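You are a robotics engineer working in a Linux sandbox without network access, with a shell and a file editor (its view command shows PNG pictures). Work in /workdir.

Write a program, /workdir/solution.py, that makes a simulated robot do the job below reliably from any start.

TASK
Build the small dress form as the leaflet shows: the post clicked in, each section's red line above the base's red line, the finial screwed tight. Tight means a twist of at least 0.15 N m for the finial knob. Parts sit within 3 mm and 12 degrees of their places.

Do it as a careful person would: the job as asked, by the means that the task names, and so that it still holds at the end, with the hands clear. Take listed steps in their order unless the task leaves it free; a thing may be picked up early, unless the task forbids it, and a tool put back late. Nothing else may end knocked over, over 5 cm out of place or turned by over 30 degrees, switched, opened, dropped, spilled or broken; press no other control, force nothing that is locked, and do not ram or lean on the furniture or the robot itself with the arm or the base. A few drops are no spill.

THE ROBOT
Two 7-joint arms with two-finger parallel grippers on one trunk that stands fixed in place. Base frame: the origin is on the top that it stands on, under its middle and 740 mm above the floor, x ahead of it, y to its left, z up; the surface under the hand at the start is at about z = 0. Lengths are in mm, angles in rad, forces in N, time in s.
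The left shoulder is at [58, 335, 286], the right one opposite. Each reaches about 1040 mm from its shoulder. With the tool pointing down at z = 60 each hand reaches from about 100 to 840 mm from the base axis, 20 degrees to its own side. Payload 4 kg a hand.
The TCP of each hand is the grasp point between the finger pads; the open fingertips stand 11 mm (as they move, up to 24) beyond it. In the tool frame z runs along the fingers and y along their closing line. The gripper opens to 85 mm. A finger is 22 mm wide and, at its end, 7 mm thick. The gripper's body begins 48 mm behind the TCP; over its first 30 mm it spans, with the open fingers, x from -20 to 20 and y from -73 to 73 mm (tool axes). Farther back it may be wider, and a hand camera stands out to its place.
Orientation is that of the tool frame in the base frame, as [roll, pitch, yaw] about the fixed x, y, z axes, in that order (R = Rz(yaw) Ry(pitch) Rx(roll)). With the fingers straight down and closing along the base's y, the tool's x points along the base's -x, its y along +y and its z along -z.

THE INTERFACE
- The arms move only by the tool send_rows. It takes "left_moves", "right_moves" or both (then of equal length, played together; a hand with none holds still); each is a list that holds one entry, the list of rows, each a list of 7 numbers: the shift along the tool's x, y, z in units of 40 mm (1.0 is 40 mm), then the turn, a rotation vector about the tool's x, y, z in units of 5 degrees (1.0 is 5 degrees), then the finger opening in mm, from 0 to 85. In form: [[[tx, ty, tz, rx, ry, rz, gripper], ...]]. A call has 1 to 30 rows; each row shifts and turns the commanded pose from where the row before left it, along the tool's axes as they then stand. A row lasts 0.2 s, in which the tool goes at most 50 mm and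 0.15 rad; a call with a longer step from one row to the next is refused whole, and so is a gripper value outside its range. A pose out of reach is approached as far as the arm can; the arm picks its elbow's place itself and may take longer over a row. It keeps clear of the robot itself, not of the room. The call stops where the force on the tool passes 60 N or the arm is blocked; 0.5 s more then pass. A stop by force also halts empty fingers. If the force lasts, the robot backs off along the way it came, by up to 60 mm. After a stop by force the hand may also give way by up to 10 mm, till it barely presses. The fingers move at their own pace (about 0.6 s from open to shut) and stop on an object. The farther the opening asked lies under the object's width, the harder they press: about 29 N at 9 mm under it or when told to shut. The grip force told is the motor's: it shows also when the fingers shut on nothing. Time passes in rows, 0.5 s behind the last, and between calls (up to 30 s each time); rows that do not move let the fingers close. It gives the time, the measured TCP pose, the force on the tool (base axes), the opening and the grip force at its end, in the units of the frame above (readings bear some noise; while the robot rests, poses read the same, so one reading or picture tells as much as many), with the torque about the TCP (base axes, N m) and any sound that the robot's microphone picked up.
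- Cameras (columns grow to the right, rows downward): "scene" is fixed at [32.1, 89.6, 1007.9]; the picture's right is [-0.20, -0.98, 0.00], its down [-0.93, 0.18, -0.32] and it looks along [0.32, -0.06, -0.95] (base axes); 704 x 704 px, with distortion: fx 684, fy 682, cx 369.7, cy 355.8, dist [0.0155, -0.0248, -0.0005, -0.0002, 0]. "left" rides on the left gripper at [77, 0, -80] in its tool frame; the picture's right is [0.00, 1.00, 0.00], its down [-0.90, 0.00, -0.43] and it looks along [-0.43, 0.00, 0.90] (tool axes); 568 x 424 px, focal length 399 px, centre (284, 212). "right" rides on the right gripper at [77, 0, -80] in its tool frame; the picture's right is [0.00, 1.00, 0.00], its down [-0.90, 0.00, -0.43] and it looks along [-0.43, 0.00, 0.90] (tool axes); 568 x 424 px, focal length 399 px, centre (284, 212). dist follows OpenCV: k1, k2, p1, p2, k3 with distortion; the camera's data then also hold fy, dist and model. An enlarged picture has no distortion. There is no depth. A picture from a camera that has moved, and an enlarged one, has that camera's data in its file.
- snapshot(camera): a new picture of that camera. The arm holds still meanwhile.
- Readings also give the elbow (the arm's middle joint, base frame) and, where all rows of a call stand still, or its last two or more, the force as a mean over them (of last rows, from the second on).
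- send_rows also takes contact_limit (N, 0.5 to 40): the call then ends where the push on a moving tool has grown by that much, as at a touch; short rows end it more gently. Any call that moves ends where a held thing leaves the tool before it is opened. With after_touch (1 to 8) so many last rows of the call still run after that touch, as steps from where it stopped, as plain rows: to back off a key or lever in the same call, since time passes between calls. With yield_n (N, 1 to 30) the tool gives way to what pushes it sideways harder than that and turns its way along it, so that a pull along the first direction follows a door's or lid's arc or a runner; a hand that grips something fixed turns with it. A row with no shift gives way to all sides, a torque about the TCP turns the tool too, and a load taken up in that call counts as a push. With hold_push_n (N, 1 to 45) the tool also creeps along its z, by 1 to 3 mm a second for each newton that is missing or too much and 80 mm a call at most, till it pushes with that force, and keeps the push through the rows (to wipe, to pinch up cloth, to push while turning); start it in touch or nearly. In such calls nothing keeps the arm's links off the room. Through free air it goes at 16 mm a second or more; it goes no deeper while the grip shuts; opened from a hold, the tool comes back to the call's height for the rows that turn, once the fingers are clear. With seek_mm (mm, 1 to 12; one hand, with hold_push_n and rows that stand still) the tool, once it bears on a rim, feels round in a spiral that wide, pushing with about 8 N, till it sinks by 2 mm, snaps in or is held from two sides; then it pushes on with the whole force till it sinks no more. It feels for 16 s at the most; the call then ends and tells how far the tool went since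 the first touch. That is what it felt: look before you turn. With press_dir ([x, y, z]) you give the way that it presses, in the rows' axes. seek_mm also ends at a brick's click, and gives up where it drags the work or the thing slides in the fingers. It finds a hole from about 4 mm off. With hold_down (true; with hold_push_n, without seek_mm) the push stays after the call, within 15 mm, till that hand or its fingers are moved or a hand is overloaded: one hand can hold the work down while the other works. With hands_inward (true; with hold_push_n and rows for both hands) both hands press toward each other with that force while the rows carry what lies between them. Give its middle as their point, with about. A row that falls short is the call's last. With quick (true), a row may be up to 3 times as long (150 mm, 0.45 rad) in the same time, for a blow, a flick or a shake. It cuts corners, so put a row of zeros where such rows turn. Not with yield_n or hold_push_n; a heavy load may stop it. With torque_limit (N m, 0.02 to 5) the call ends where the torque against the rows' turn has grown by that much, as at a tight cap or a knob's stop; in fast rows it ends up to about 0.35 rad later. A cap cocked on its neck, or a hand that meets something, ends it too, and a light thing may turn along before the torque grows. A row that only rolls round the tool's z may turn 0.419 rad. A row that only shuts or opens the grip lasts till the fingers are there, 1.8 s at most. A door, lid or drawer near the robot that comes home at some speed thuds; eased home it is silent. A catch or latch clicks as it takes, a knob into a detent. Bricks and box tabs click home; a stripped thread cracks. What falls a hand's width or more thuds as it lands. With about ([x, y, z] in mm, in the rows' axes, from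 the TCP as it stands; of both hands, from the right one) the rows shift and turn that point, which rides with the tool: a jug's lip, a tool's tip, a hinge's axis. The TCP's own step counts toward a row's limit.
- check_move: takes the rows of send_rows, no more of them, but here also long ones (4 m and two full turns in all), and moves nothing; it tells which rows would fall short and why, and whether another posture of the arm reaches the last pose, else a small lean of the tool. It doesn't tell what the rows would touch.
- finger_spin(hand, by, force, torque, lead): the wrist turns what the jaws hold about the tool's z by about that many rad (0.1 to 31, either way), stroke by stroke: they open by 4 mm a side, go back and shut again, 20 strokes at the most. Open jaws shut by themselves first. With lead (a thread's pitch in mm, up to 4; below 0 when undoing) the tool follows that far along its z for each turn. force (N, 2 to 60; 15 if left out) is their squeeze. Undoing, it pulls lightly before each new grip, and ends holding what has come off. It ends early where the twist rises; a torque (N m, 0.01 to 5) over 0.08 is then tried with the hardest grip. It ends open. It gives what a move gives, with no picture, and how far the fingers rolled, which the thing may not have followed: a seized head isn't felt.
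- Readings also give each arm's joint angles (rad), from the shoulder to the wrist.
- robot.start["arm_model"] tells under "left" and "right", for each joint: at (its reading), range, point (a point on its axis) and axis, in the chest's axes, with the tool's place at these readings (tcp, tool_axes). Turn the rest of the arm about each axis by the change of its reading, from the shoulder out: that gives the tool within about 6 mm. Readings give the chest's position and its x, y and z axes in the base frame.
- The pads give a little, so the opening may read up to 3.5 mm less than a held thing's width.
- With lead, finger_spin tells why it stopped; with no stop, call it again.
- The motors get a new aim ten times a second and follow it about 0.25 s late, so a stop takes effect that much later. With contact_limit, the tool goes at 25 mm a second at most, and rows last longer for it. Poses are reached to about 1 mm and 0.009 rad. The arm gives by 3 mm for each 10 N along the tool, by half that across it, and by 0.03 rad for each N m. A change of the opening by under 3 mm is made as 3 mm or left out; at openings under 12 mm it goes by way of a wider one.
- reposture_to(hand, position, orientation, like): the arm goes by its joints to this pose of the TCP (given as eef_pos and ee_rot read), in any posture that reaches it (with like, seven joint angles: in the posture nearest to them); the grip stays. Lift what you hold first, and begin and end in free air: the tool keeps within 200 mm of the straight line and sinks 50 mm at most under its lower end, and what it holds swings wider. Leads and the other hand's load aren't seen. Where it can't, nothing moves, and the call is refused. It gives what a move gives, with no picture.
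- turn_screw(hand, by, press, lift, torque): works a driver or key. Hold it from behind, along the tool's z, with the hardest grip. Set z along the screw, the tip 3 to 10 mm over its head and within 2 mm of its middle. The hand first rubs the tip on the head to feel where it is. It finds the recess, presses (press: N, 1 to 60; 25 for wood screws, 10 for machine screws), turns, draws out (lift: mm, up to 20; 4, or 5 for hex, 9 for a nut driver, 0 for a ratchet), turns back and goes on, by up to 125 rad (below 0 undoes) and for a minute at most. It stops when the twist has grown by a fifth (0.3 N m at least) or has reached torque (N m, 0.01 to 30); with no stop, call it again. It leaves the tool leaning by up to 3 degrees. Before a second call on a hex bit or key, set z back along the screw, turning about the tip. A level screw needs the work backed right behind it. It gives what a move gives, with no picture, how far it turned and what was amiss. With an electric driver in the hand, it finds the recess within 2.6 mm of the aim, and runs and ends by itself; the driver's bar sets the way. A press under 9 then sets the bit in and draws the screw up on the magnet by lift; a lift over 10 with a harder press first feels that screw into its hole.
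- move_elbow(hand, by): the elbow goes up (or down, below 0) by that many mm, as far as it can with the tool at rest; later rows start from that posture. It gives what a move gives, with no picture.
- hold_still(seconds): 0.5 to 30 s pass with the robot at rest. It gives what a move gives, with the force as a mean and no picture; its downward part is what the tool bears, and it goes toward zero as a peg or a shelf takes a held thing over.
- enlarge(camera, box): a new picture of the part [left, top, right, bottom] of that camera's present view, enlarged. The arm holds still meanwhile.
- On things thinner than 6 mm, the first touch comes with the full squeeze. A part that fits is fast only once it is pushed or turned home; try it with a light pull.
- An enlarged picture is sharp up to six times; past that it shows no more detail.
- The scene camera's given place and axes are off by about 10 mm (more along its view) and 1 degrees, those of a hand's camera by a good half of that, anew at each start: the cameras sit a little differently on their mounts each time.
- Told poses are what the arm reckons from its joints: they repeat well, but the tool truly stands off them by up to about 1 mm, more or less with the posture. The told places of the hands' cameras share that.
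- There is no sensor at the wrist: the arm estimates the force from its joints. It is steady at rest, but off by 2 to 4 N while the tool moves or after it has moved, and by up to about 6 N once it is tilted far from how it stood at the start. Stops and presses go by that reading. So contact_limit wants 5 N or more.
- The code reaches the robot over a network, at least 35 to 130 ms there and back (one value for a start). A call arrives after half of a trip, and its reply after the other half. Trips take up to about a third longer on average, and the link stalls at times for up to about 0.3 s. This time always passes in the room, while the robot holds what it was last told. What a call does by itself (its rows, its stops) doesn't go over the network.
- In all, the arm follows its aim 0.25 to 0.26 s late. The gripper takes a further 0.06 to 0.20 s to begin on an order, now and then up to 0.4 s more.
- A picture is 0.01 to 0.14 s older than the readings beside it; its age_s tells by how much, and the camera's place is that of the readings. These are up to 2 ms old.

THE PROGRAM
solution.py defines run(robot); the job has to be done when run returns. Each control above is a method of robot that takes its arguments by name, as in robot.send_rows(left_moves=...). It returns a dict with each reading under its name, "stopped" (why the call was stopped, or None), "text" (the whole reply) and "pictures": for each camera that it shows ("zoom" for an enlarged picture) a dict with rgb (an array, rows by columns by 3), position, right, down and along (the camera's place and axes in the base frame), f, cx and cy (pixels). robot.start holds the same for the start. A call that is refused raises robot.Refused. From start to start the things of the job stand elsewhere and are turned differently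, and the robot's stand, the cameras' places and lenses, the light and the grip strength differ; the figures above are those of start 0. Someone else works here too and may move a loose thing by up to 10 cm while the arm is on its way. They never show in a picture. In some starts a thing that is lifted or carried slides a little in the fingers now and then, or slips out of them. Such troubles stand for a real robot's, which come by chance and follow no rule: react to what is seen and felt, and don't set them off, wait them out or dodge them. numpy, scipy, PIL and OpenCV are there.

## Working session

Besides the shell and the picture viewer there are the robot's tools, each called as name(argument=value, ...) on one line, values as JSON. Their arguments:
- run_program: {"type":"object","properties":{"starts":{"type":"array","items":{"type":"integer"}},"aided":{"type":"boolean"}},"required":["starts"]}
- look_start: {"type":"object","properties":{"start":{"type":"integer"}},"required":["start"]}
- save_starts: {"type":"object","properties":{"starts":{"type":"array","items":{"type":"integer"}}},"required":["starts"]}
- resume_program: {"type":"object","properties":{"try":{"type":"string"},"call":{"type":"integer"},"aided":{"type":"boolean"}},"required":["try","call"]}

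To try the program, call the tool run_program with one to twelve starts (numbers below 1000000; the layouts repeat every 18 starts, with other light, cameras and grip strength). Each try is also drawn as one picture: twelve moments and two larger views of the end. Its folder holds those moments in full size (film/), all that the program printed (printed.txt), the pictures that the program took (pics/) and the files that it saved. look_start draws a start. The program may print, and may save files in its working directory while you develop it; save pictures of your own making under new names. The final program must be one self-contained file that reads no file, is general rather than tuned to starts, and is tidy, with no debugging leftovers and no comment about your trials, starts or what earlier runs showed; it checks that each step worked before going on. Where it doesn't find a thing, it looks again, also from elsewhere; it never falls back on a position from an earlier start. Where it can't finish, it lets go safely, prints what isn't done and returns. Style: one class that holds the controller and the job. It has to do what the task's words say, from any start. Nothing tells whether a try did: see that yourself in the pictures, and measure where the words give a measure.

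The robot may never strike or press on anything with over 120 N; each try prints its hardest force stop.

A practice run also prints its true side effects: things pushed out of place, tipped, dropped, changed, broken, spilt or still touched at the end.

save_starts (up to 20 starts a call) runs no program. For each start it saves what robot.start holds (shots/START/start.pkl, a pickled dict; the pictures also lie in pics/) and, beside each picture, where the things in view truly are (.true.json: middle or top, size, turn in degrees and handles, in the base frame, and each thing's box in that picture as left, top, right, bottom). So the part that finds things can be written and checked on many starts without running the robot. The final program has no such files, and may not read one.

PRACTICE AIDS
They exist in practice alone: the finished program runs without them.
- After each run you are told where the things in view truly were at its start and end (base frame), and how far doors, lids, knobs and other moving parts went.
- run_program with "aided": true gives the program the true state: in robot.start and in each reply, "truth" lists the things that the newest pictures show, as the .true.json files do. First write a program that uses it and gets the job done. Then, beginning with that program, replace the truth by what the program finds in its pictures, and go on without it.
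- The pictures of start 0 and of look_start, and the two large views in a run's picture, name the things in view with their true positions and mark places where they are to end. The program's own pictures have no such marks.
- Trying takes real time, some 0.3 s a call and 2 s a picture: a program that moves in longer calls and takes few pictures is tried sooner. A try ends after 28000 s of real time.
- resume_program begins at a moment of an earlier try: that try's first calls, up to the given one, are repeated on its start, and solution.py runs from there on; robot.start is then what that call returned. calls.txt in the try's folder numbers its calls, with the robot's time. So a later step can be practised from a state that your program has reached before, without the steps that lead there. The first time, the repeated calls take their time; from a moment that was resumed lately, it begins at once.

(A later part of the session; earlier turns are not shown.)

View /workdir/v/a.png

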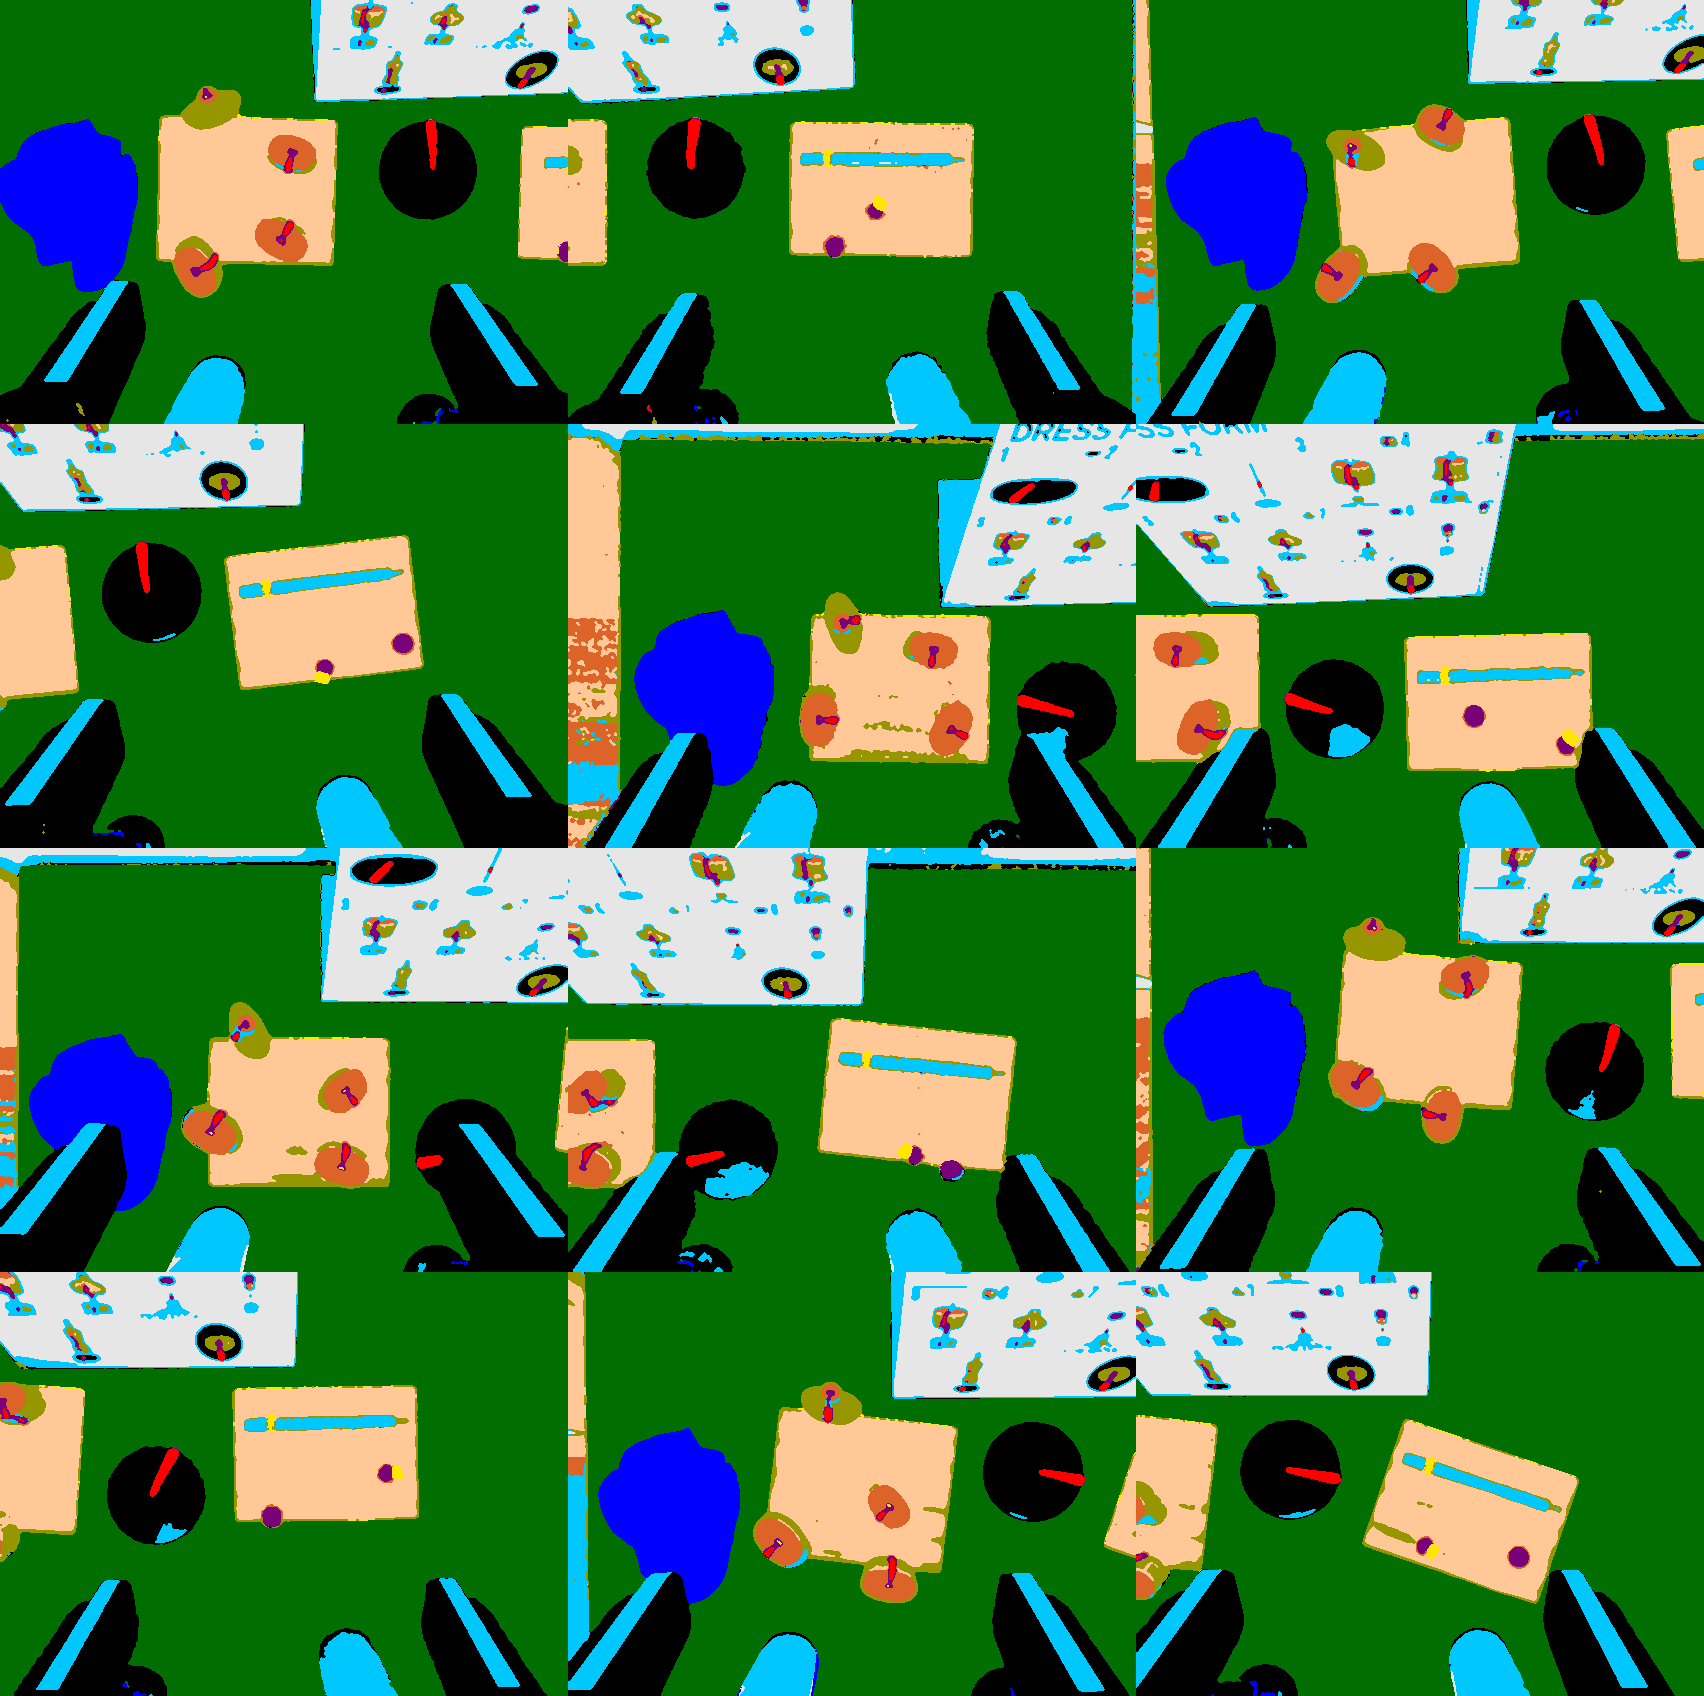

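```bash
cd /workdir; ls; cat mk.sh off.sh; cat a_geo.py
```

```text
a_geo.py
b_vis.py
c_arm.py
core.py
d_job.py
dbg.py
e1.py
e2.py
e3.py
e4.py
e5.py
e6.py
f1.py
f2.py
f3.py
f4.py
f5.py
f6.py
f7.py
lib0.py
mk.sh
off.py
off.sh
pics
runs
secposes.pkl
shapefit.py
shots
solution.py
start0
t1.py
t2.py
t3.py
t4.py
t5.pkl
t5.py
t6.py
t7.py
t8.py
tile.py
tw.py
v
vis.py
cat a_geo.py b_vis.py c_arm.py d_job.py tw.py "$@" > solution.py
cat a_geo.py b_vis.py c_arm.py d_job.py tw.py "$1" > off_$$.py && shift && python3 off_$$.py "$@"; rm -f off_$$.py
"""Builds the small dress form: the post, four sections, the neck disc and the finial."""
import functools
import itertools
from types import SimpleNamespace

import cv2
import numpy as np
from numpy.linalg import inv, norm
from scipy import ndimage
from scipy.optimize import least_squares
from scipy.spatial import cKDTree
from scipy.spatial.transform import Rotation

HANDS = ("left", "right")
SIDE = {"left": 1, "right": -1}
UP = np.array([0.0, 0.0, 1.0])
LENS = np.array([[0.0, -0.90275, -0.43018, 76.9],
                 [1.0, 0.0, 0.0, 0.0],
                 [0.0, -0.43018, 0.90275, -80.6],
                 [0.0, 0.0, 0.0, 1.0]])
ANY, DARK, RED = range(3)
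TABLE, WOOD, LINEN, CORK, WALNUT, BRASS, SCARLET, BLACK, STEEL, PAPER, BLUE = range(11)
# Each material's redness, blueness and brightness against the table's (as logarithms), then their spreads.
PALETTE = np.array([(0.000, 0.00, 0.00, 0.020, 0.030, 0.40), (0.172, -0.21, 0.20, 0.018, 0.040, 0.30),
                    (0.160, -0.10, 0.00, 0.016, 0.035, 0.45), (0.250, -0.20, 0.12, 0.020, 0.028, 0.25),
                    (0.340, -0.14, -0.50, 0.045, 0.075, 0.28), (0.000, -0.80, -0.15, 0.150, 0.220, 0.45),
                    (0.950, 0.00, -0.50, 0.250, 0.090, 0.35), (0.185, 0.06, -0.75, 0.030, 0.045, 0.25),
                    (0.187, 0.02, 0.15, 0.020, 0.040, 0.28), (0.177, 0.05, 0.72, 0.020, 0.035, 0.18),
                    (0.127, 0.24, -0.10, 0.025, 0.050, 0.50)])
SPOKES = 72


def unit(vector):
    return vector / np.maximum(norm(vector, axis=-1, keepdims=True), 1e-9)


def turn(vector):
    return Rotation.from_rotvec(vector).as_matrix()


def frame(rotation=np.eye(3), at=(0, 0, 0)):
    pose = np.eye(4)
    pose[:3, :3], pose[:3, 3] = rotation, at
    return pose


def spun(degrees, axis=UP):
    return frame(turn(np.radians(degrees) * np.asarray(axis)))


def lift(height):
    return frame(at=UP * height)


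def twist(vector):
    return frame(turn(vector[3:]), vector[:3])


def untwist(pose):
    return np.concatenate([pose[:3, 3], Rotation.from_matrix(pose[:3, :3]).as_rotvec()])


def carry(poses, points):
    return np.asarray(points, float) @ np.swapaxes(poses[..., :3, :3], -1, -2) + (
        poses[..., None, :3, 3] if poses.ndim > 2 else poses[:3, 3])


def leaning(yaw, lean=0.0, at=(0, 0, 0)):
    """Tool pose with the camera toward `yaw`; a positive lean raises the camera over the fingers."""
    return frame(at=at) @ spun(yaw) @ spun(180, (1, 0, 0)) @ spun(lean, (0, 1, 0))


def tip_reach(width):
    return np.interp(width, [0, 14, 30, 50, 70, 85], [24, 24, 23.3, 21, 16.5, 11])


def path(points, kind):
    """Marks along a line on a surface; seen from outside, the dark or red side is on its left."""
    marks = []
    for start, end in zip(points, points[1:]):
        count = int(np.clip(norm(end - start) / 2, 1, 5) + norm(end - start) / 6)
        places = start + np.outer((np.arange(count) + 0.5) / count, end - start)
        marks.append(np.column_stack([places, np.tile([*unit(end - start), kind], (count, 1))]))
    return np.vstack(marks)


def slot(a, b, z):
    return path(np.array([(a, b, z), (-a, b, z), (-a, -b, z), (a, -b, z), (a, b, z)])[::1 if z else -1], DARK)


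def bore(radius, z):
    angles = np.linspace(0, 2 * np.pi, 25)[::1 if z else -1]
    return path(np.column_stack([radius * np.cos(angles), radius * np.sin(angles), 0 * angles + z]), DARK)


def wedge(spread, *stations):
    """Both borders of the red line, which runs along -y through the stations (radius, z)."""
    left, right = (np.array([(side * r * spread, -r, z) for r, z in stations]) for side in (-1, 1))
    return np.vstack([path(left, RED), path(right[::-1], RED)])


def girth(profile, angles):
    """Radii of rows (z, half length, half depth behind, half depth in front, squareness, bulge of the breast)."""
    _, a, back, front, power, bulge = profile.T[..., None]
    radii = (np.abs(np.cos(angles) / a) ** power
             + np.abs(np.sin(angles) / np.where(angles > np.pi, front, back)) ** power) ** (-1 / power)
    radii += bulge * np.exp(-((np.abs(angles - 1.5 * np.pi) - 0.55) / 0.35) ** 2)
    return radii, np.dstack([radii * np.cos(angles), radii * np.sin(angles), radii * 0 + profile[:, :1]])


def thinned(points, pitch):
    return np.unique(np.round(points / pitch), axis=0, return_index=True)[1]


def loft(profile, paint, rings=(), marks=()):
    """A body from rows as in `girth`, or (z, radius) where it is round; `paint` gives the material at x, y, z."""
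    profile = np.array([(*row, 0)[:6] if len(row) > 2 else (row[0], *[row[1]] * 3, 2, 0) for row in profile], float)
    radii, loops = girth(profile, np.linspace(0, 2 * np.pi, SPOKES + 1))
    levels = profile[:, 0] + 1e-6 * np.arange(len(profile))

    def around(loop):
        return np.vstack([loop[1:], loop[1]]) - np.vstack([loop[-2], loop[:-1]])

    points, normals, marks = [], [], list(marks)
    hull = [loops[0] * [1e-3, 1e-3, 1], *loops, loops[-1] * [1e-3, 1e-3, 1]]
    for low, high in zip(hull, hull[1:]):
        for share in np.linspace(0, 1, 2 + int(norm(high[0] - low[0]) / 3)):
            points.append(low + share * (high - low))
            normals.append(unit(np.cross(around(points[-1]), high - low)))
    for level, kind, way in rings:
        marks.append(path(np.apply_along_axis(lambda line: np.interp(level, levels, line), 0, loops)[::way], kind))
    keep = thinned(np.vstack(points), min(4, radii.max() / 6))
    skin = np.vstack(points)[keep]
    return SimpleNamespace(points=np.array(points), normals=np.array(normals), marks=np.vstack(marks), levels=levels,
                           radii=radii, height=profile[-1, 0], skin=skin, outward=np.vstack(normals)[keep],
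                           paint=paint(*skin.T) + np.zeros(len(skin), int))


def section(tape, tape_width, *rows):
    """A foam section: linen sides with seams, tape and the red line, and cork ends round a slot."""
    profile = np.array([(*row, 0)[:6] for row in rows])
    top, (_, a, back, front, power, _) = profile[-1, 0], profile.T[..., None]

    def meridian(degrees):
        x, y = (np.sign(v) * abs(v) ** (2 / power) for v in (np.cos(np.radians(degrees)), np.sin(np.radians(degrees))))
        return girth(profile, np.arctan2(y * np.where(y < 0, front, back), x * a) % (2 * np.pi))[1][:, 0]

    def paint(x, y, z):
        return np.select([(abs(x) < 7.5) & (abs(y) < 4.5), abs(x) < -0.15 * y, z % top < 0.01], [BLACK, SCARLET, CORK], LINEN)

    bands = [(266.4, 273.6, RED), (0, 3.8, DARK), (176.2, 180, DARK), *((t - 1.8, t + 1.8, DARK) for t in (60, 120, 240, 300))]
    marks = [path(line, kind) for low, high, kind in bands for line in (meridian(high), meridian(low)[::-1])]
    x, y, _ = meridian(273.6)[-1]
    marks += [slot(7.5, 4.5, top), slot(7.5, 4.5, 0), wedge(-x / y, (4.5, top), (-y, top))]
    rings = [(top, ANY, 1), (0, ANY, 1), (tape - tape_width / 2, DARK, 2), (tape + tape_width / 2, DARK, -2)]
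    return loft(profile, paint, rings, marks)


BAR = (6.8, 3.85, 3.85, 12)
SHAPES = {
    "base": loft([(1.2, 73.8), (10, 75), (12.7, 73.4), (28, 22)], lambda x, y, z: np.where(abs(x) < -0.07 * y, SCARLET, BLACK),
                 (), [slot(7.15, 4.15, 28), wedge(0.0695, (4.15, 28), (22, 28), (73.4, 12.7))]),
    "post": loft([(0, *BAR), (34, *BAR), (34, 8.1), (40.2, 14), (43.8, 14), (43.8, *BAR), (223.2, *BAR),
                  (223.2, 2.9), (243, 2.9), (244, 2.1)], lambda x, y, z: np.where(abs(z - 39) < 5, BRASS, STEEL),
                 [(z, ANY, 1) for z in (0, 43.7, 223.1)]),
    "hip": section(17.6, 2.0, (0, 42.5, 26.9, 24.8, 2.36), (7.5, 43.7, 28.3, 25.7, 2.36), (15, 44.1, 29, 26, 2.36),
                   (22.5, 43.9, 28.9, 26, 2.36), (30, 42.8, 28, 25.8, 2.36), (37.5, 41, 26.3, 25.2, 2.36),
                   (45, 38.3, 24.4, 24.4, 2.36)),
    "waist": section(23.0, 2.0, (0, 38.4, 24.5, 24.6, 2.36), (7.5, 36.2, 22.8, 24, 2.36), (15, 33.3, 21.2, 23, 2.36),
                     (22.5, 31.6, 20.3, 22.5, 2.36), (30, 31.7, 20.4, 22.7, 2.36), (37.5, 32.6, 20.9, 23.3, 2.36),
                     (45, 33.4, 21.5, 24.2, 2.36)),
    "bust": section(22.6, 1.9, (0, 33.5, 21.6, 24.3, 2.38), (7, 35.3, 22.5, 26, 2.38, 0.3), (14, 36.7, 23.1, 27.7, 2.38, 1.2),
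                    (21, 37.9, 23.5, 29, 2.38, 2.4), (28, 38.8, 24, 28.8, 2.38, 2), (35, 39.2, 24.3, 27, 2.38, 0.6),
                    (42, 39.4, 24.5, 25.2, 2.38)),
    "shoulder": section(38.8, 1.0, (0, 39.6, 24.6, 25.4, 2.38), (6, 42.9, 24, 23.9, 2.34), (12, 46, 22.1, 21, 2.31),
                        (18, 45.4, 19.6, 17.6, 2.26), (24, 35.1, 17.3, 15.5, 2.21), (30, 20.4, 15.6, 14.1, 2.17),
                        (35, 15.4, 14.4, 12.7, 2.13), (40, 14.2, 13.2, 12.6, 2.09), (48, 13.3, 12.9, 12.4, 2.04)),
    "disc": loft([(0, 15), (1, 16), (9, 16), (10, 15)], lambda x, y, z: WALNUT, (), [bore(3.5, 10), bore(3.5, 0)]),
    "finial": loft([(0, 10.9), (3.1, 10.9), (4.9, 8.95), (12.2, 8.95), (15.3, 13.35), (26.8, 13.1), (34, 3.9)],
                   lambda x, y, z: np.where(z < 12.3, BRASS, WALNUT), [(0, ANY, 1), (12.2, ANY, 1)], [bore(2.6, 0)]),
}
SECTIONS = ("hip", "waist", "bust", "shoulder")
ROUND = np.array([spun(angle) for angle in range(0, 360, 15)])
SYMMETRY = {"post": ROUND[::12], "disc": ROUND, "finial": ROUND, **{name: ROUND[:1] for name in SECTIONS}}


@functools.cache
def hand_balls(width):
    """The hand as balls (x, y, z, radius with margin) in the tool frame; the pads come first."""
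    half, tip = width / 2, tip_reach(width)
    balls = [(x, side * (half + 4), z, 4) for side in (-1, 1) for x in (-7.5, 0, 7.5) for z in tip - np.arange(4, 38, 8)]
    for side, x, share in itertools.product((-1, 1), (-10, 10), np.linspace(0, 1, 4)):
        balls.append((x, side * np.interp(share, (0, 1), (half + 20, 62)), np.interp(share, (0, 1), (tip - 46, -75)), 13))
        balls.append((x, side * np.interp(share, (0, 1), (half + 12, 8)), np.interp(share, (0, 1), (tip - 40, -60)), 12))
    balls += [(0, y, -85, 27) for y in (-18, 18)] + [(0, 0, z, 42) for z in (-115, -150)]
    balls += [(-47, y, z, 17) for y in (-9, 9) for z in (-96, -114)] + [(85, 0, -105, 28), (58, 0, -128, 24)]
    balls += [(62, y, -156, 30) for y in (-32, 0, 32)] + [(0, 0, z, 56) for z in range(-190, -320, -30)]
    return np.array(balls, float)


def ball_points(balls):
    index = np.arange(60) + 0.5
    z = index / 30 - 1
    spread = np.column_stack([np.sqrt(1 - z * z) * np.cos(2.4 * index), np.sqrt(1 - z * z) * np.sin(2.4 * index), z])
    return (balls[:, None, :3] + balls[:, None, 3:] * spread).reshape(-1, 3)


STAND = ball_points(np.vstack([np.linspace((-19, 0, 110, 22), (-190, 0, 950, 22), 40),
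                               np.linspace((-40, 0, 105, 25), (50, 0, 105, 25), 5),
                               np.linspace((0, 0, 0, 55), (0, 0, 60, 50), 3),
                               *(np.linspace((60, y, 0, 55), (60, y, 290, 50), 10) for y in (-330, 330))]))
GRID = np.array([-100.0, -900.0])
CELL = 2.0
GRID_SHAPE = (500, 900)
SOCKET_FLOOR = 10.0
BACK_OFF = 70.0


@functools.cache
def grips(name):
    """Ways to hold a part: tool pose in the part's frame, width, opening on the way in, and a cost."""
    if name == "post":
        ways = [(90, lean, (0, 0, z), 13, 14, 0.6 * (lean > 0) + 0.5 * (z > 100) + abs(abs(lean) - 45) / 40)
                for z in (80, 160) for lean in (-75, -65, -55, -45, -35, 55, 65, 75, 85)]
    elif name == "finial":
        ways = [(0, 0, (0, 0, 21), 15, 26.5, 0)] + [(0, lean, (0, 0, 21), 18, 26.5, abs(abs(lean) - 45) / 30)
                                                  for lean in (-45, -35, 35, 45, 55, 65)]
    elif name == "disc":
        ways = [(0, 0, (0, 0, 5), 21, 32, 0)]
    elif name == "shoulder":
        ways = [(yaw, 0, (0, 0, 42), 18, 26, 0) for yaw in range(0, 360, 30)]
    else:
        width = {"hip": 55, "waist": 47, "bust": 55}[name]
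        ways = [(yaw, lean, np.array([np.cos(np.radians(yaw)), 0, 0]) * -np.sign(lean) * offset + UP * 29, 0, width,
                 abs(lean) / 100 + offset / 15)
                for yaw in (0, 180) for lean in (0, -20, 20, -30, -38, -45, 45, 52, 60) for offset in (0, 8, 16)
                if lean or not offset]
    tree, found = cKDTree(SHAPES[name].skin), []
    for yaw, lean, contact, depth, width, cost in ways:
        pose, balls = leaning(yaw, lean, contact) @ lift(-depth), hand_balls(width)[30:]
        if (tree.query(carry(pose, balls[:, :3]))[0] > balls[:, 3] - 2).all():
            found.append(SimpleNamespace(pose=pose, width=width, gape=min(85, width + 26), cost=cost))
    return found
```

```bash
cd /workdir; cat b_vis.py; cat c_arm.py
```

```text
def inside(shape, points):
    row = np.interp(points[..., 2], shape.levels, np.arange(len(shape.levels)))
    spoke = np.arctan2(points[..., 1], points[..., 0]) % (2 * np.pi) * SPOKES / (2 * np.pi)
    radius = ndimage.map_coordinates(shape.radii, [row, spoke], order=1, mode="nearest")
    return ((np.hypot(points[..., 0], points[..., 1]) < radius - 0.25)
            & (points[..., 2] > shape.levels[0] + 0.1) & (points[..., 2] < shape.height - 0.1))


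def outline(shape, eye):
    """The edges that show from `eye`: their points, their normals across the line of sight, and their kinds."""
    facing = ((eye - shape.points) * shape.normals).sum(-1)
    rim = []
    for a, b in ((np.s_[:-1], np.s_[1:]), (np.s_[:, :-1], np.s_[:, 1:])):
        flips = facing[a] * facing[b] < 0
        share = (facing[a][flips] / (facing[a][flips] - facing[b][flips]))[:, None]
        rim.append(np.hstack([v[a][flips] * (1 - share) + v[b][flips] * share for v in (shape.points, shape.normals)]))
    rim, marks = np.vstack(rim), shape.marks
    rim = rim[np.hypot(rim[:, 0], rim[:, 1]) > 0.5]
    points = np.vstack([marks[:, :3], rim[:, :3]])
    sight = unit(eye - points)
    across = unit(np.vstack([np.cross(marks[:, 3:6], sight[:len(marks)]), rim[:, 3:]]))
    kinds = np.concatenate([marks[:, 6], np.full(len(rim), ANY)]).astype(int)
    keep = np.unique(np.round(points / 1.2) @ [1, 1e3, 1e6], return_index=True)[1]
    keep = keep[~inside(shape, points[keep, None] + sight[keep, None] * np.geomspace(0.8, 90, 16)[:, None]).any(1)]
    return points[keep], across[keep], kinds[keep]


def pixels(shot, local):
    return shot.centre + shot.f * local[..., :2] / local[..., 2:]


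def unmasked(shot, mount):
    """Where the picture is not hidden by the hand's own fingers."""
    mask = np.ones(shot.rgb.shape[:2], np.uint8)
    half, tip = shot.width / 2, tip_reach(shot.width)
    for box in (((-12, 12), (half - 0.5, half + 15), (tip - 45, tip + 1.5)),
                ((-20, 20), (half - 1, half + 35), (-60, tip - 38))):
        for side in (-1, 1):
            corners = carry(inv(LENS @ mount), np.array(list(itertools.product(*box))) * [1, side, 1])
            cv2.fillConvexPoly(mask, cv2.convexHull(pixels(shot, corners).round().astype(np.int32)), 0)
    return mask


def tones(shot, blur):
    """Brightness, redness and yellowness of a picture."""
    if blur not in shot.cache:
        rgb = shot.rgb.astype(np.float32)
        rgb *= 110 / np.percentile(rgb[::4, ::4].mean(2), 70)
        total = rgb.sum(2) + 30
        planes = [np.log(total + 30), 3 * (rgb[..., 0] - rgb[..., 1]) / total, 3 * (rgb[..., 1] - rgb[..., 2]) / total]
        shot.cache[blur] = cv2.GaussianBlur(np.dstack(planes).astype(np.float32), (0, 0), blur)
    return shot.cache[blur]


def match(shape, pose, shot, mount, reach):
    """For each edge point of the shape: how far across it (mm) the picture's edges lie, and how clear they are."""
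    to_camera = inv(shot.told @ mount) @ pose
    points, across, kinds = outline(shape, inv(to_camera)[:3, 3])
    local = carry(to_camera, points)
    uv = pixels(shot, local)
    seen = (local[:, 2] > 20) & (ndimage.map_coordinates(unmasked(shot, mount), uv.T[::-1], order=0) > 0)
    if seen.sum() < 10:
        return None
    points, across, kinds, local, uv = (values[seen] for values in (points, across, kinds, local, uv))
    normal = (across @ to_camera[:3, :3].T)[:, :2]
    flat, scale = unit(normal), shot.f / local[:, 2] / norm(normal, axis=1)
    step = max(0.5, round(reach * np.median(scale) / 6) / 2)
    offsets = np.arange(-14, 15) * step
    where = (uv[:, None] + flat[:, None] * offsets[:, None]).astype(np.float32)
    along = (flat[:, None, ::-1] * [2, -2] * max(step, 1)).astype(np.float32)
    line = np.mean([cv2.remap(tones(shot, max(1.0, 0.8 * step)), where + k * along, None, cv2.INTER_LINEAR,
                              borderMode=cv2.BORDER_REPLICATE) for k in (-1, 0, 1)], 0)
    slope = (line[:, 2:] - line[:, :-2]) * max(1, 1 / step)
    answer = np.choose(kinds[:, None], [norm(slope * [0.6, 2, 2], axis=2), slope[..., 0] * 0.6, -slope[..., 1]])
    before, here, after = answer[:, :-2], np.maximum(answer[:, 1:-1], 0), answer[:, 2:]
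    peak = (here > before) & (here >= after)
    fine = np.where(peak, (before - after) / (2 * np.minimum(before + after - 2 * here, -1e-9)), 0)
    clear = peak * here ** 2 / (here ** 2 + 0.06 ** 2) * np.sqrt(here / answer.max(1, keepdims=True).clip(1e-6))
    return np.hstack([across, np.cross(points, across)]), (offsets[2:-2] + fine * step) / scale[:, None], clear


def fit(shape, pose, shots, mounts, slack, reaches):
    """Moves the shape onto the pictures' edges. `slack` is the doubt in mm and degrees; the score runs from 0 to 1."""
    start, stiff = pose, 1 / (np.array(slack, float) * np.repeat([1, np.pi / 180], 3)) ** 2
    for reach in reaches:
        found = [m for m in (match(shape, pose, shot, mounts[shot.hand], reach) for shot in shots) if m]
        if not found:
            return pose, 0.0
        jacobian, gaps, clear = map(np.vstack, zip(*found))
        drift, change = untwist(inv(start) @ pose), np.zeros(6)
        for width in reach * np.array([0.7, 0.5, 0.35, 0.25, 0.2, 0.2]):
            miss = gaps - (jacobian @ change)[:, None]
            like = clear * np.exp(-0.5 * (miss / width) ** 2)
            weight, miss = like.max(1), miss[np.arange(len(miss)), like.argmax(1)]
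            scaled = jacobian.T * weight / (3 * width) ** 2
            change += np.linalg.solve(scaled @ jacobian + np.diag(stiff), scaled @ miss - stiff * (drift + change))
        pose = pose @ twist(change)
    return pose, weight.mean()



def hues(rgb):
    light = np.log(cv2.GaussianBlur(rgb.astype(np.float32), (0, 0), 1.2) + 6)
    red, blue = light[..., 0] - light[..., 1], light[..., 2] - light[..., 1]
    return np.dstack([red + 0.55 * blue, blue, light[..., 1]])


def table_colour(shot):
    """The colour of the table in a wide picture, where it is the greenest of the large areas."""
    colours = hues(shot.rgb).reshape(-1, 3)
    return np.median(colours[colours[:, 0] < np.percentile(colours[:, 0], 10) + 0.05], 0)


def materials(shot, table):
    """The likeliest material at each pixel."""
    colours = hues(shot.rgb) - table
    for brightness in (0.3, 1):
        misses = (((colours[..., None, :] - PALETTE[:, :3]) / PALETTE[:, 3:]) ** 2) @ [1, 1, brightness]
        labels = (np.log1p(misses / 6) * 4.5 + 0.4 * np.log(PALETTE[:, 3:]).sum(1)).argmin(-1)
        ground = labels <= WOOD
        if ground.mean() > 0.1:
            colours[..., 2] -= np.median((colours[..., 2] - PALETTE[labels, 2])[ground])
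    return cv2.medianBlur(labels.astype(np.uint8), 3)

class DressFormBuilder:
    """Drives both arms, finds the parts with the hand cameras and stacks them on the base."""

    def __init__(self, robot):
        self.robot = robot
        self.state = robot.start
        self.chest = np.array(robot.start["chest position"], float)
        self.links = {hand: {key: np.array(value, float) for key, value in robot.start["arm_model"][hand].items()}
                      for hand in HANDS}
        self.aim = {hand: self.reading(hand) for hand in HANDS}
        self.opening = {hand: 85.0 for hand in HANDS}
        self.mounts = {hand: np.eye(4) for hand in HANDS}
        self.floor = np.zeros(GRID_SHAPE)
        self.room = np.zeros((0, 3))
        self.poses = {}
        self.built = []
        self.held = None

    # Kinematics and clearance

    def reading(self, hand):
        return frame(Rotation.from_euler("xyz", self.state[hand + "_ee_rot"]).as_matrix(), self.state[hand + "_eef_pos"])

    def joints(self, hand):
        return np.array(self.state[hand + "_joint angles"], float)

    def chain(self, hand, q):
        """Tool poses, joint points and joint axes for rows of joint angles."""
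        links = self.links[hand]
        rotation, shift = np.tile(np.eye(3), (len(q), 1, 1)), np.tile(self.chest, (len(q), 1))
        points, axes = np.empty((2, len(q), 7, 3))
        for i, (point, axis) in enumerate(zip(links["point"], unit(links["axis"]))):
            points[:, i], axes[:, i] = rotation @ point + shift, rotation @ axis
            angle, cross = (q[:, i] - links["at"][i])[:, None, None], np.cross(np.eye(3), axis)
            rotation = rotation @ (np.eye(3) + np.sin(angle) * cross + (1 - np.cos(angle)) * (cross @ cross))
            shift = points[:, i] - rotation @ point
        tools = np.tile(np.eye(4), (len(q), 1, 1))
        tools[:, :3, :3], tools[:, :3, 3] = rotation @ links["tool_axes"].T, rotation @ links["tcp"] + shift
        return tools, points, axes

    def solve(self, hand, q, goals, steps, afresh=False):
        """Joint angles for each goal, with the elbow high and the joints off their ends, and which of them fit."""
        low, high = self.links[hand]["range"].T
        for left in range(steps, -1, -1):
            tools, points, axes = self.chain(hand, q)
            turns = Rotation.from_matrix(goals[:, :3, :3] @ tools[:, :3, :3].transpose(0, 2, 1)).as_rotvec()
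            miss = np.hstack([(goals[:, :3, 3] - tools[:, :3, 3]) / 400, turns])
            if not left:
                return q, norm(miss, axis=1) < 0.01
            jacobian = np.concatenate([np.cross(axes, tools[:, None, :3, 3] - points) / 400, axes], 2)
            ease = -0.8 * np.clip((2 * q - low - high) / (high - low), -1, 1) ** 7
            ease[:, :3] += np.cross(axes[:, :3], points[:, 3:4] - points[:, :3])[..., 2] / 1500
            ease *= afresh and left > 2
            rest = miss[..., None] - jacobian.transpose(0, 2, 1) @ ease[..., None]
            move = ease + (jacobian @ np.linalg.solve(jacobian.transpose(0, 2, 1) @ jacobian + 1e-3 * np.eye(6), rest))[..., 0]
            q = q + move / np.maximum(1, np.abs(move).max(1, keepdims=True) / 0.6)
            if afresh:
                q[:, ::2] = (q[:, ::2] + np.pi) % (2 * np.pi) - np.pi
                q[:, 1::2] = np.clip(q[:, 1::2], low[1::2], high[1::2])

    def obstacles(self, hand, skip=None):
        """Everything that this hand has to keep off, as a search tree."""
        other = HANDS[hand == "left"]
        points = self.chain(other, self.joints(other)[None])[1][0]
        balls = hand_balls(85)[30::2]
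        arm = [np.linspace((*points[i], 50), (*points[i + 2], 50), 9) for i in (1, 3)]
        arm.append(np.column_stack([carry(self.aim[other], balls[:, :3]), balls[:, 3]]))
        parts = [carry(pose, SHAPES[name].skin) for name, pose in self.poses.items() if name != skip]
        return cKDTree(np.vstack([STAND, self.room, ball_points(np.vstack(arm)), *parts]))

    def hand_gap(self, tree, tools, balls):
        """How far the balls, carried by each tool pose, stay from things; negative where they touch the ground."""
        centres = carry(tools, balls[:, :3])
        gap = np.minimum(tree.query(centres, distance_upper_bound=100)[0], 100) - balls[:, 3]
        cells = np.moveaxis((centres[..., :2] - GRID) / CELL, -1, 0)
        over = centres[..., 2] - balls[:, 3] - ndimage.map_coordinates(self.floor, cells, order=0)
        return np.where(over < 1, np.minimum(gap, over - 1), gap).min(-1)

    def arm_gap(self, hand, tree, q):
        """How far the arm's links stay from things and its hand from its own upper arm."""
        tools, points, _ = self.chain(hand, q)
        shoulder, elbow, wrist = points[:, 1], points[:, 3], points[:, 5]
        upper = np.linspace(shoulder, elbow, 8, axis=1)
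        links = np.hstack([upper[:, 4:], np.linspace(elbow, wrist, 6, axis=1)])
        gap = np.minimum(tree.query(links, distance_upper_bound=120)[0], links[..., 2]).min(1) - 62
        own = carry(tools, [(0, 0, 0), (0, 0, -80), (70, 0, -120), (0, 0, -190)])
        return np.minimum(gap, norm(own[:, :, None] - upper[:, None], axis=3).min((1, 2)) - 110)

    def reach(self, hand, tree, routes):
        """For each route of tool poses: what it costs the arm to follow it, and the posture to begin in."""
        low, high = self.links[hand]["range"].T
        seeds = np.array([(-0.6 * SIDE[hand] - swivel, 0.5, swivel, 1.8, roll, pitch, 0)
                          for swivel in (-1, 0, 1) for roll in (-1, 1) for pitch in (-1, 1)] + [self.joints(hand)])
        goals = np.repeat(routes, len(seeds), 0)
        first, fits = self.solve(hand, np.tile(seeds, (len(routes), 1)), goals[:, 0], 22, afresh=True)
        live, q, cost = np.arange(len(first)), first, np.zeros(len(first))
        for i in range(routes.shape[1]):
            if i:
                q, fits = self.solve(hand, q, goals[live, i], 5)
            margin, gap = np.minimum(q - low, high - q), self.arm_gap(hand, tree, q)
            strain = (12 * (np.maximum(0.4 - margin, 0) ** 2).sum(1) + 4 * np.maximum(0.4 - np.abs(q[:, 5]), 0)
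                      + np.maximum(30 - gap, 0) / 20 + np.maximum(550 - self.chain(hand, q)[1][:, 3, 2], 0) / 150)
            good = fits & (margin.min(1) > 0.05) & (gap > 0)
            cost[live] = np.where(good, np.maximum(cost[live], strain), np.inf)
            live, q = live[good], q[good]
            if not len(live):
                break
        cost = (cost + 0.06 * np.abs(first - self.joints(hand)).sum(1)).reshape(len(routes), -1)
        return cost.min(1), first.reshape(len(routes), -1, 7)[np.arange(len(routes)), cost.argmin(1)]

    def rate(self, hand, tree, routes, widths):
        """Like `reach`, but the hand, at each of the widths, also has to pass clear of things."""
        routes = np.array(routes)
        dense = np.concatenate([routes[:, :1], *np.linspace(routes[:, :-1], routes[:, 1:], 5)[1:]], 1)
        gap = np.min([self.hand_gap(tree, dense, hand_balls(round(width))) for width in widths], 0).min(1)
        cost, q, clear = np.full(len(routes), np.inf), np.zeros((len(routes), 7)), gap > 0
        if clear.any():
            cost[clear], q[clear] = self.reach(hand, tree, routes[clear])
        return cost + 2 * (np.maximum(12 - gap, 0) / 12) ** 2, q

    # Motion

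    def note(self, reply):
        self.state = reply
        for hand in HANDS:
            gap = untwist(inv(self.aim[hand]) @ self.reading(hand))
            if norm(gap[:3]) > 2.5 or norm(gap[3:]) > 0.025:
                self.aim[hand] = self.reading(hand)
        return reply

    def send(self, hand, rows, **options):
        return self.note(self.robot.send_rows(**{hand + "_moves": [rows]}, **options))

    def rest(self, hand, rows=1, **options):
        return self.send(hand, [[0, 0, 0, 0, 0, 0, self.opening[hand]]] * rows, **options)

    def jaws(self, hand, opening):
        self.opening[hand] = float(opening)
        return self.rest(hand)[hand + "_width"]

    def glide(self, hand, goal, stride=30.0, **options):
        """Moves the tool in a straight line; tells whether it got there."""
        way = untwist(inv(self.aim[hand]) @ goal)
        count = int(np.ceil(max(norm(way[:3]) / stride, norm(way[3:]) / 0.12, 1)))
        rows = [[*(turn(-way[3:] * i / count) @ way[:3] / count / 40), *np.degrees(way[3:]) / count / 5,
                 self.opening[hand]] for i in range(count)]
        for i in range(0, count, 30):
            stopped = self.send(hand, np.array(rows[i:i + 30]).tolist(), **options)["stopped"]
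            if stopped:
                self.aim[hand] = self.reading(hand)
                return False
        if norm(self.reading(hand)[:3, 3] - goal[:3, 3]) > 4:
            return False
        self.aim[hand] = goal
        return True

    def load_balls(self, hand):
        balls = hand_balls(round(self.state[hand + "_width"]))
        if self.held and self.held.hand == hand:
            skin = SHAPES[self.held.name].skin
            load = carry(self.held.pose, skin[thinned(skin, 14.0)])
            balls = np.vstack([balls, np.column_stack([load, np.full(len(load), 4.0)])])
        return balls

    def find_way(self, hand, goal):
        """Postures to pass through, joint by joint, so that arm, hand and load stay clear."""
        tree, balls, start = self.obstacles(hand), self.load_balls(hand), self.joints(hand)
        low, high = self.links[hand]["range"].T

        def gap(q):
            tools = self.chain(hand, q)[0]
            ground = (carry(tools, balls[:, :3])[..., 2] - balls[:, 3]).min(1) - 9
            return np.min([self.hand_gap(tree, tools, balls), self.arm_gap(hand, tree, q), ground], 0)

        def clear(a, b):
            q = np.linspace(a, b, 3 + int(np.abs(b - a).sum() / 0.06))
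            need = np.minimum(25, np.min([room - 3 + 12 * np.abs(q - end).sum(1) for end, room in ends], 0))
            return all((gap(q[part]) > need[part]).all() for part in (np.s_[2::6], np.s_[:]) if len(q[part]))

        def raised(q):
            goals = np.array([lift(height) @ self.chain(hand, q[None])[0][0] for height in (40, 100, 170, 260)])
            higher, fits = self.solve(hand, np.tile(q, (len(goals), 1)), goals, 8)
            return [[]] + [[up] for up in higher[fits] if (low < up).all() and (up < high).all() and clear(q, up)]

        ends = list(zip((start, goal), gap(np.array([start, goal]))))
        if clear(start, goal):
            return [start, goal]
        rng = np.random.default_rng(0)
        ways = []
        for outs, ins in itertools.product(raised(start), raised(goal)):
            a, b = (outs or [start])[0], (ins or [goal])[0]
            vias = np.clip((a + b) / 2 + rng.normal(size=(40, 7)) * np.linspace(0.1, 0.9, 40)[:, None], low + 0.1, high - 0.1)
            ways += [[start, *outs, *via, *ins, goal] for via in [[], *vias[gap(vias) > 30, None]]]
        ways.sort(key=lambda way: np.abs(np.diff(way, axis=0)).sum() + 0.3 * len(way))
        return next((way for way in ways if all(map(clear, way, way[1:]))), None)

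    def swing(self, hand, a, b, goal=None):
        """Goes by the joints from posture `a` to `b`, in parts short enough for the tool to keep a tame course."""
        tools = self.chain(hand, np.linspace(a, b, 9))[0]
        places = tools[:, :3, 3]
        tame = (norm(places - np.linspace(places[0], places[-1], 9), axis=1).max() < 70
                and places[:, 2].min() > places[[0, -1], 2].min() - 25 and np.abs(b - a).max() < 1.7)
        pose = tools[-1] if goal is None else goal
        if tame:
            try:
                reply = self.robot.reposture_to(hand=hand, position=pose[:3, 3].tolist(), like=b.tolist(),
                                                orientation=Rotation.from_matrix(pose[:3, :3]).as_euler("xyz").tolist())
                self.aim[hand] = pose
                return not self.note(reply)["stopped"] and np.abs(self.joints(hand) - b).max() < 0.6
            except self.robot.Refused:
                if np.abs(b - a).max() < 0.3:
                    return False
        return self.swing(hand, a, (a + b) / 2) and self.swing(hand, (a + b) / 2, b, goal)

    def travel(self, hand, goal, q=None):
        """Takes the tool through free air to a pose; tells whether it got there."""
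        if q is None:
            (cost,), (q,) = self.rate(hand, self.obstacles(hand), [[goal]], [self.state[hand + "_width"]])
            if np.isinf(cost):
                return False
        way = self.find_way(hand, q)
        return bool(way) and all(self.swing(hand, a, b, goal if b is q else None) for a, b in zip(way, way[1:]))

    def picture(self, hand, point=None, radius=None):
        """A picture by the hand's camera, enlarged round `point` if one is given."""
        if point is None:
            shot = self.robot.snapshot(camera=hand)["pictures"][hand]
        else:
            x, y, z = carry(inv(self.aim[hand] @ LENS @ self.mounts[hand]), point)
            size = np.array([284.0, 212.0])
            half = size * np.clip(399 * radius / max(z, 1) / 212, 1 / 6, 1)
            middle = np.clip(size + 399 * np.array([x, y]) / max(z, 1), half, 2 * size - half)
            box = np.round([*(middle - half), *(middle + half)]).astype(int).tolist()
            shot = self.robot.enlarge(camera=hand, box=box)["pictures"]["zoom"]
        axes = Rotation.from_matrix(np.column_stack([shot["right"], shot["down"], shot["along"]])).as_matrix()
        told = frame(axes, shot["position"])
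        self.aim[hand] = told @ inv(LENS)
        return SimpleNamespace(hand=hand, rgb=shot["rgb"], told=told, f=shot["f"], cache={},
                               centre=np.array([shot["cx"], shot["cy"]]) - 0.5, width=self.state[hand + "_width"])
```

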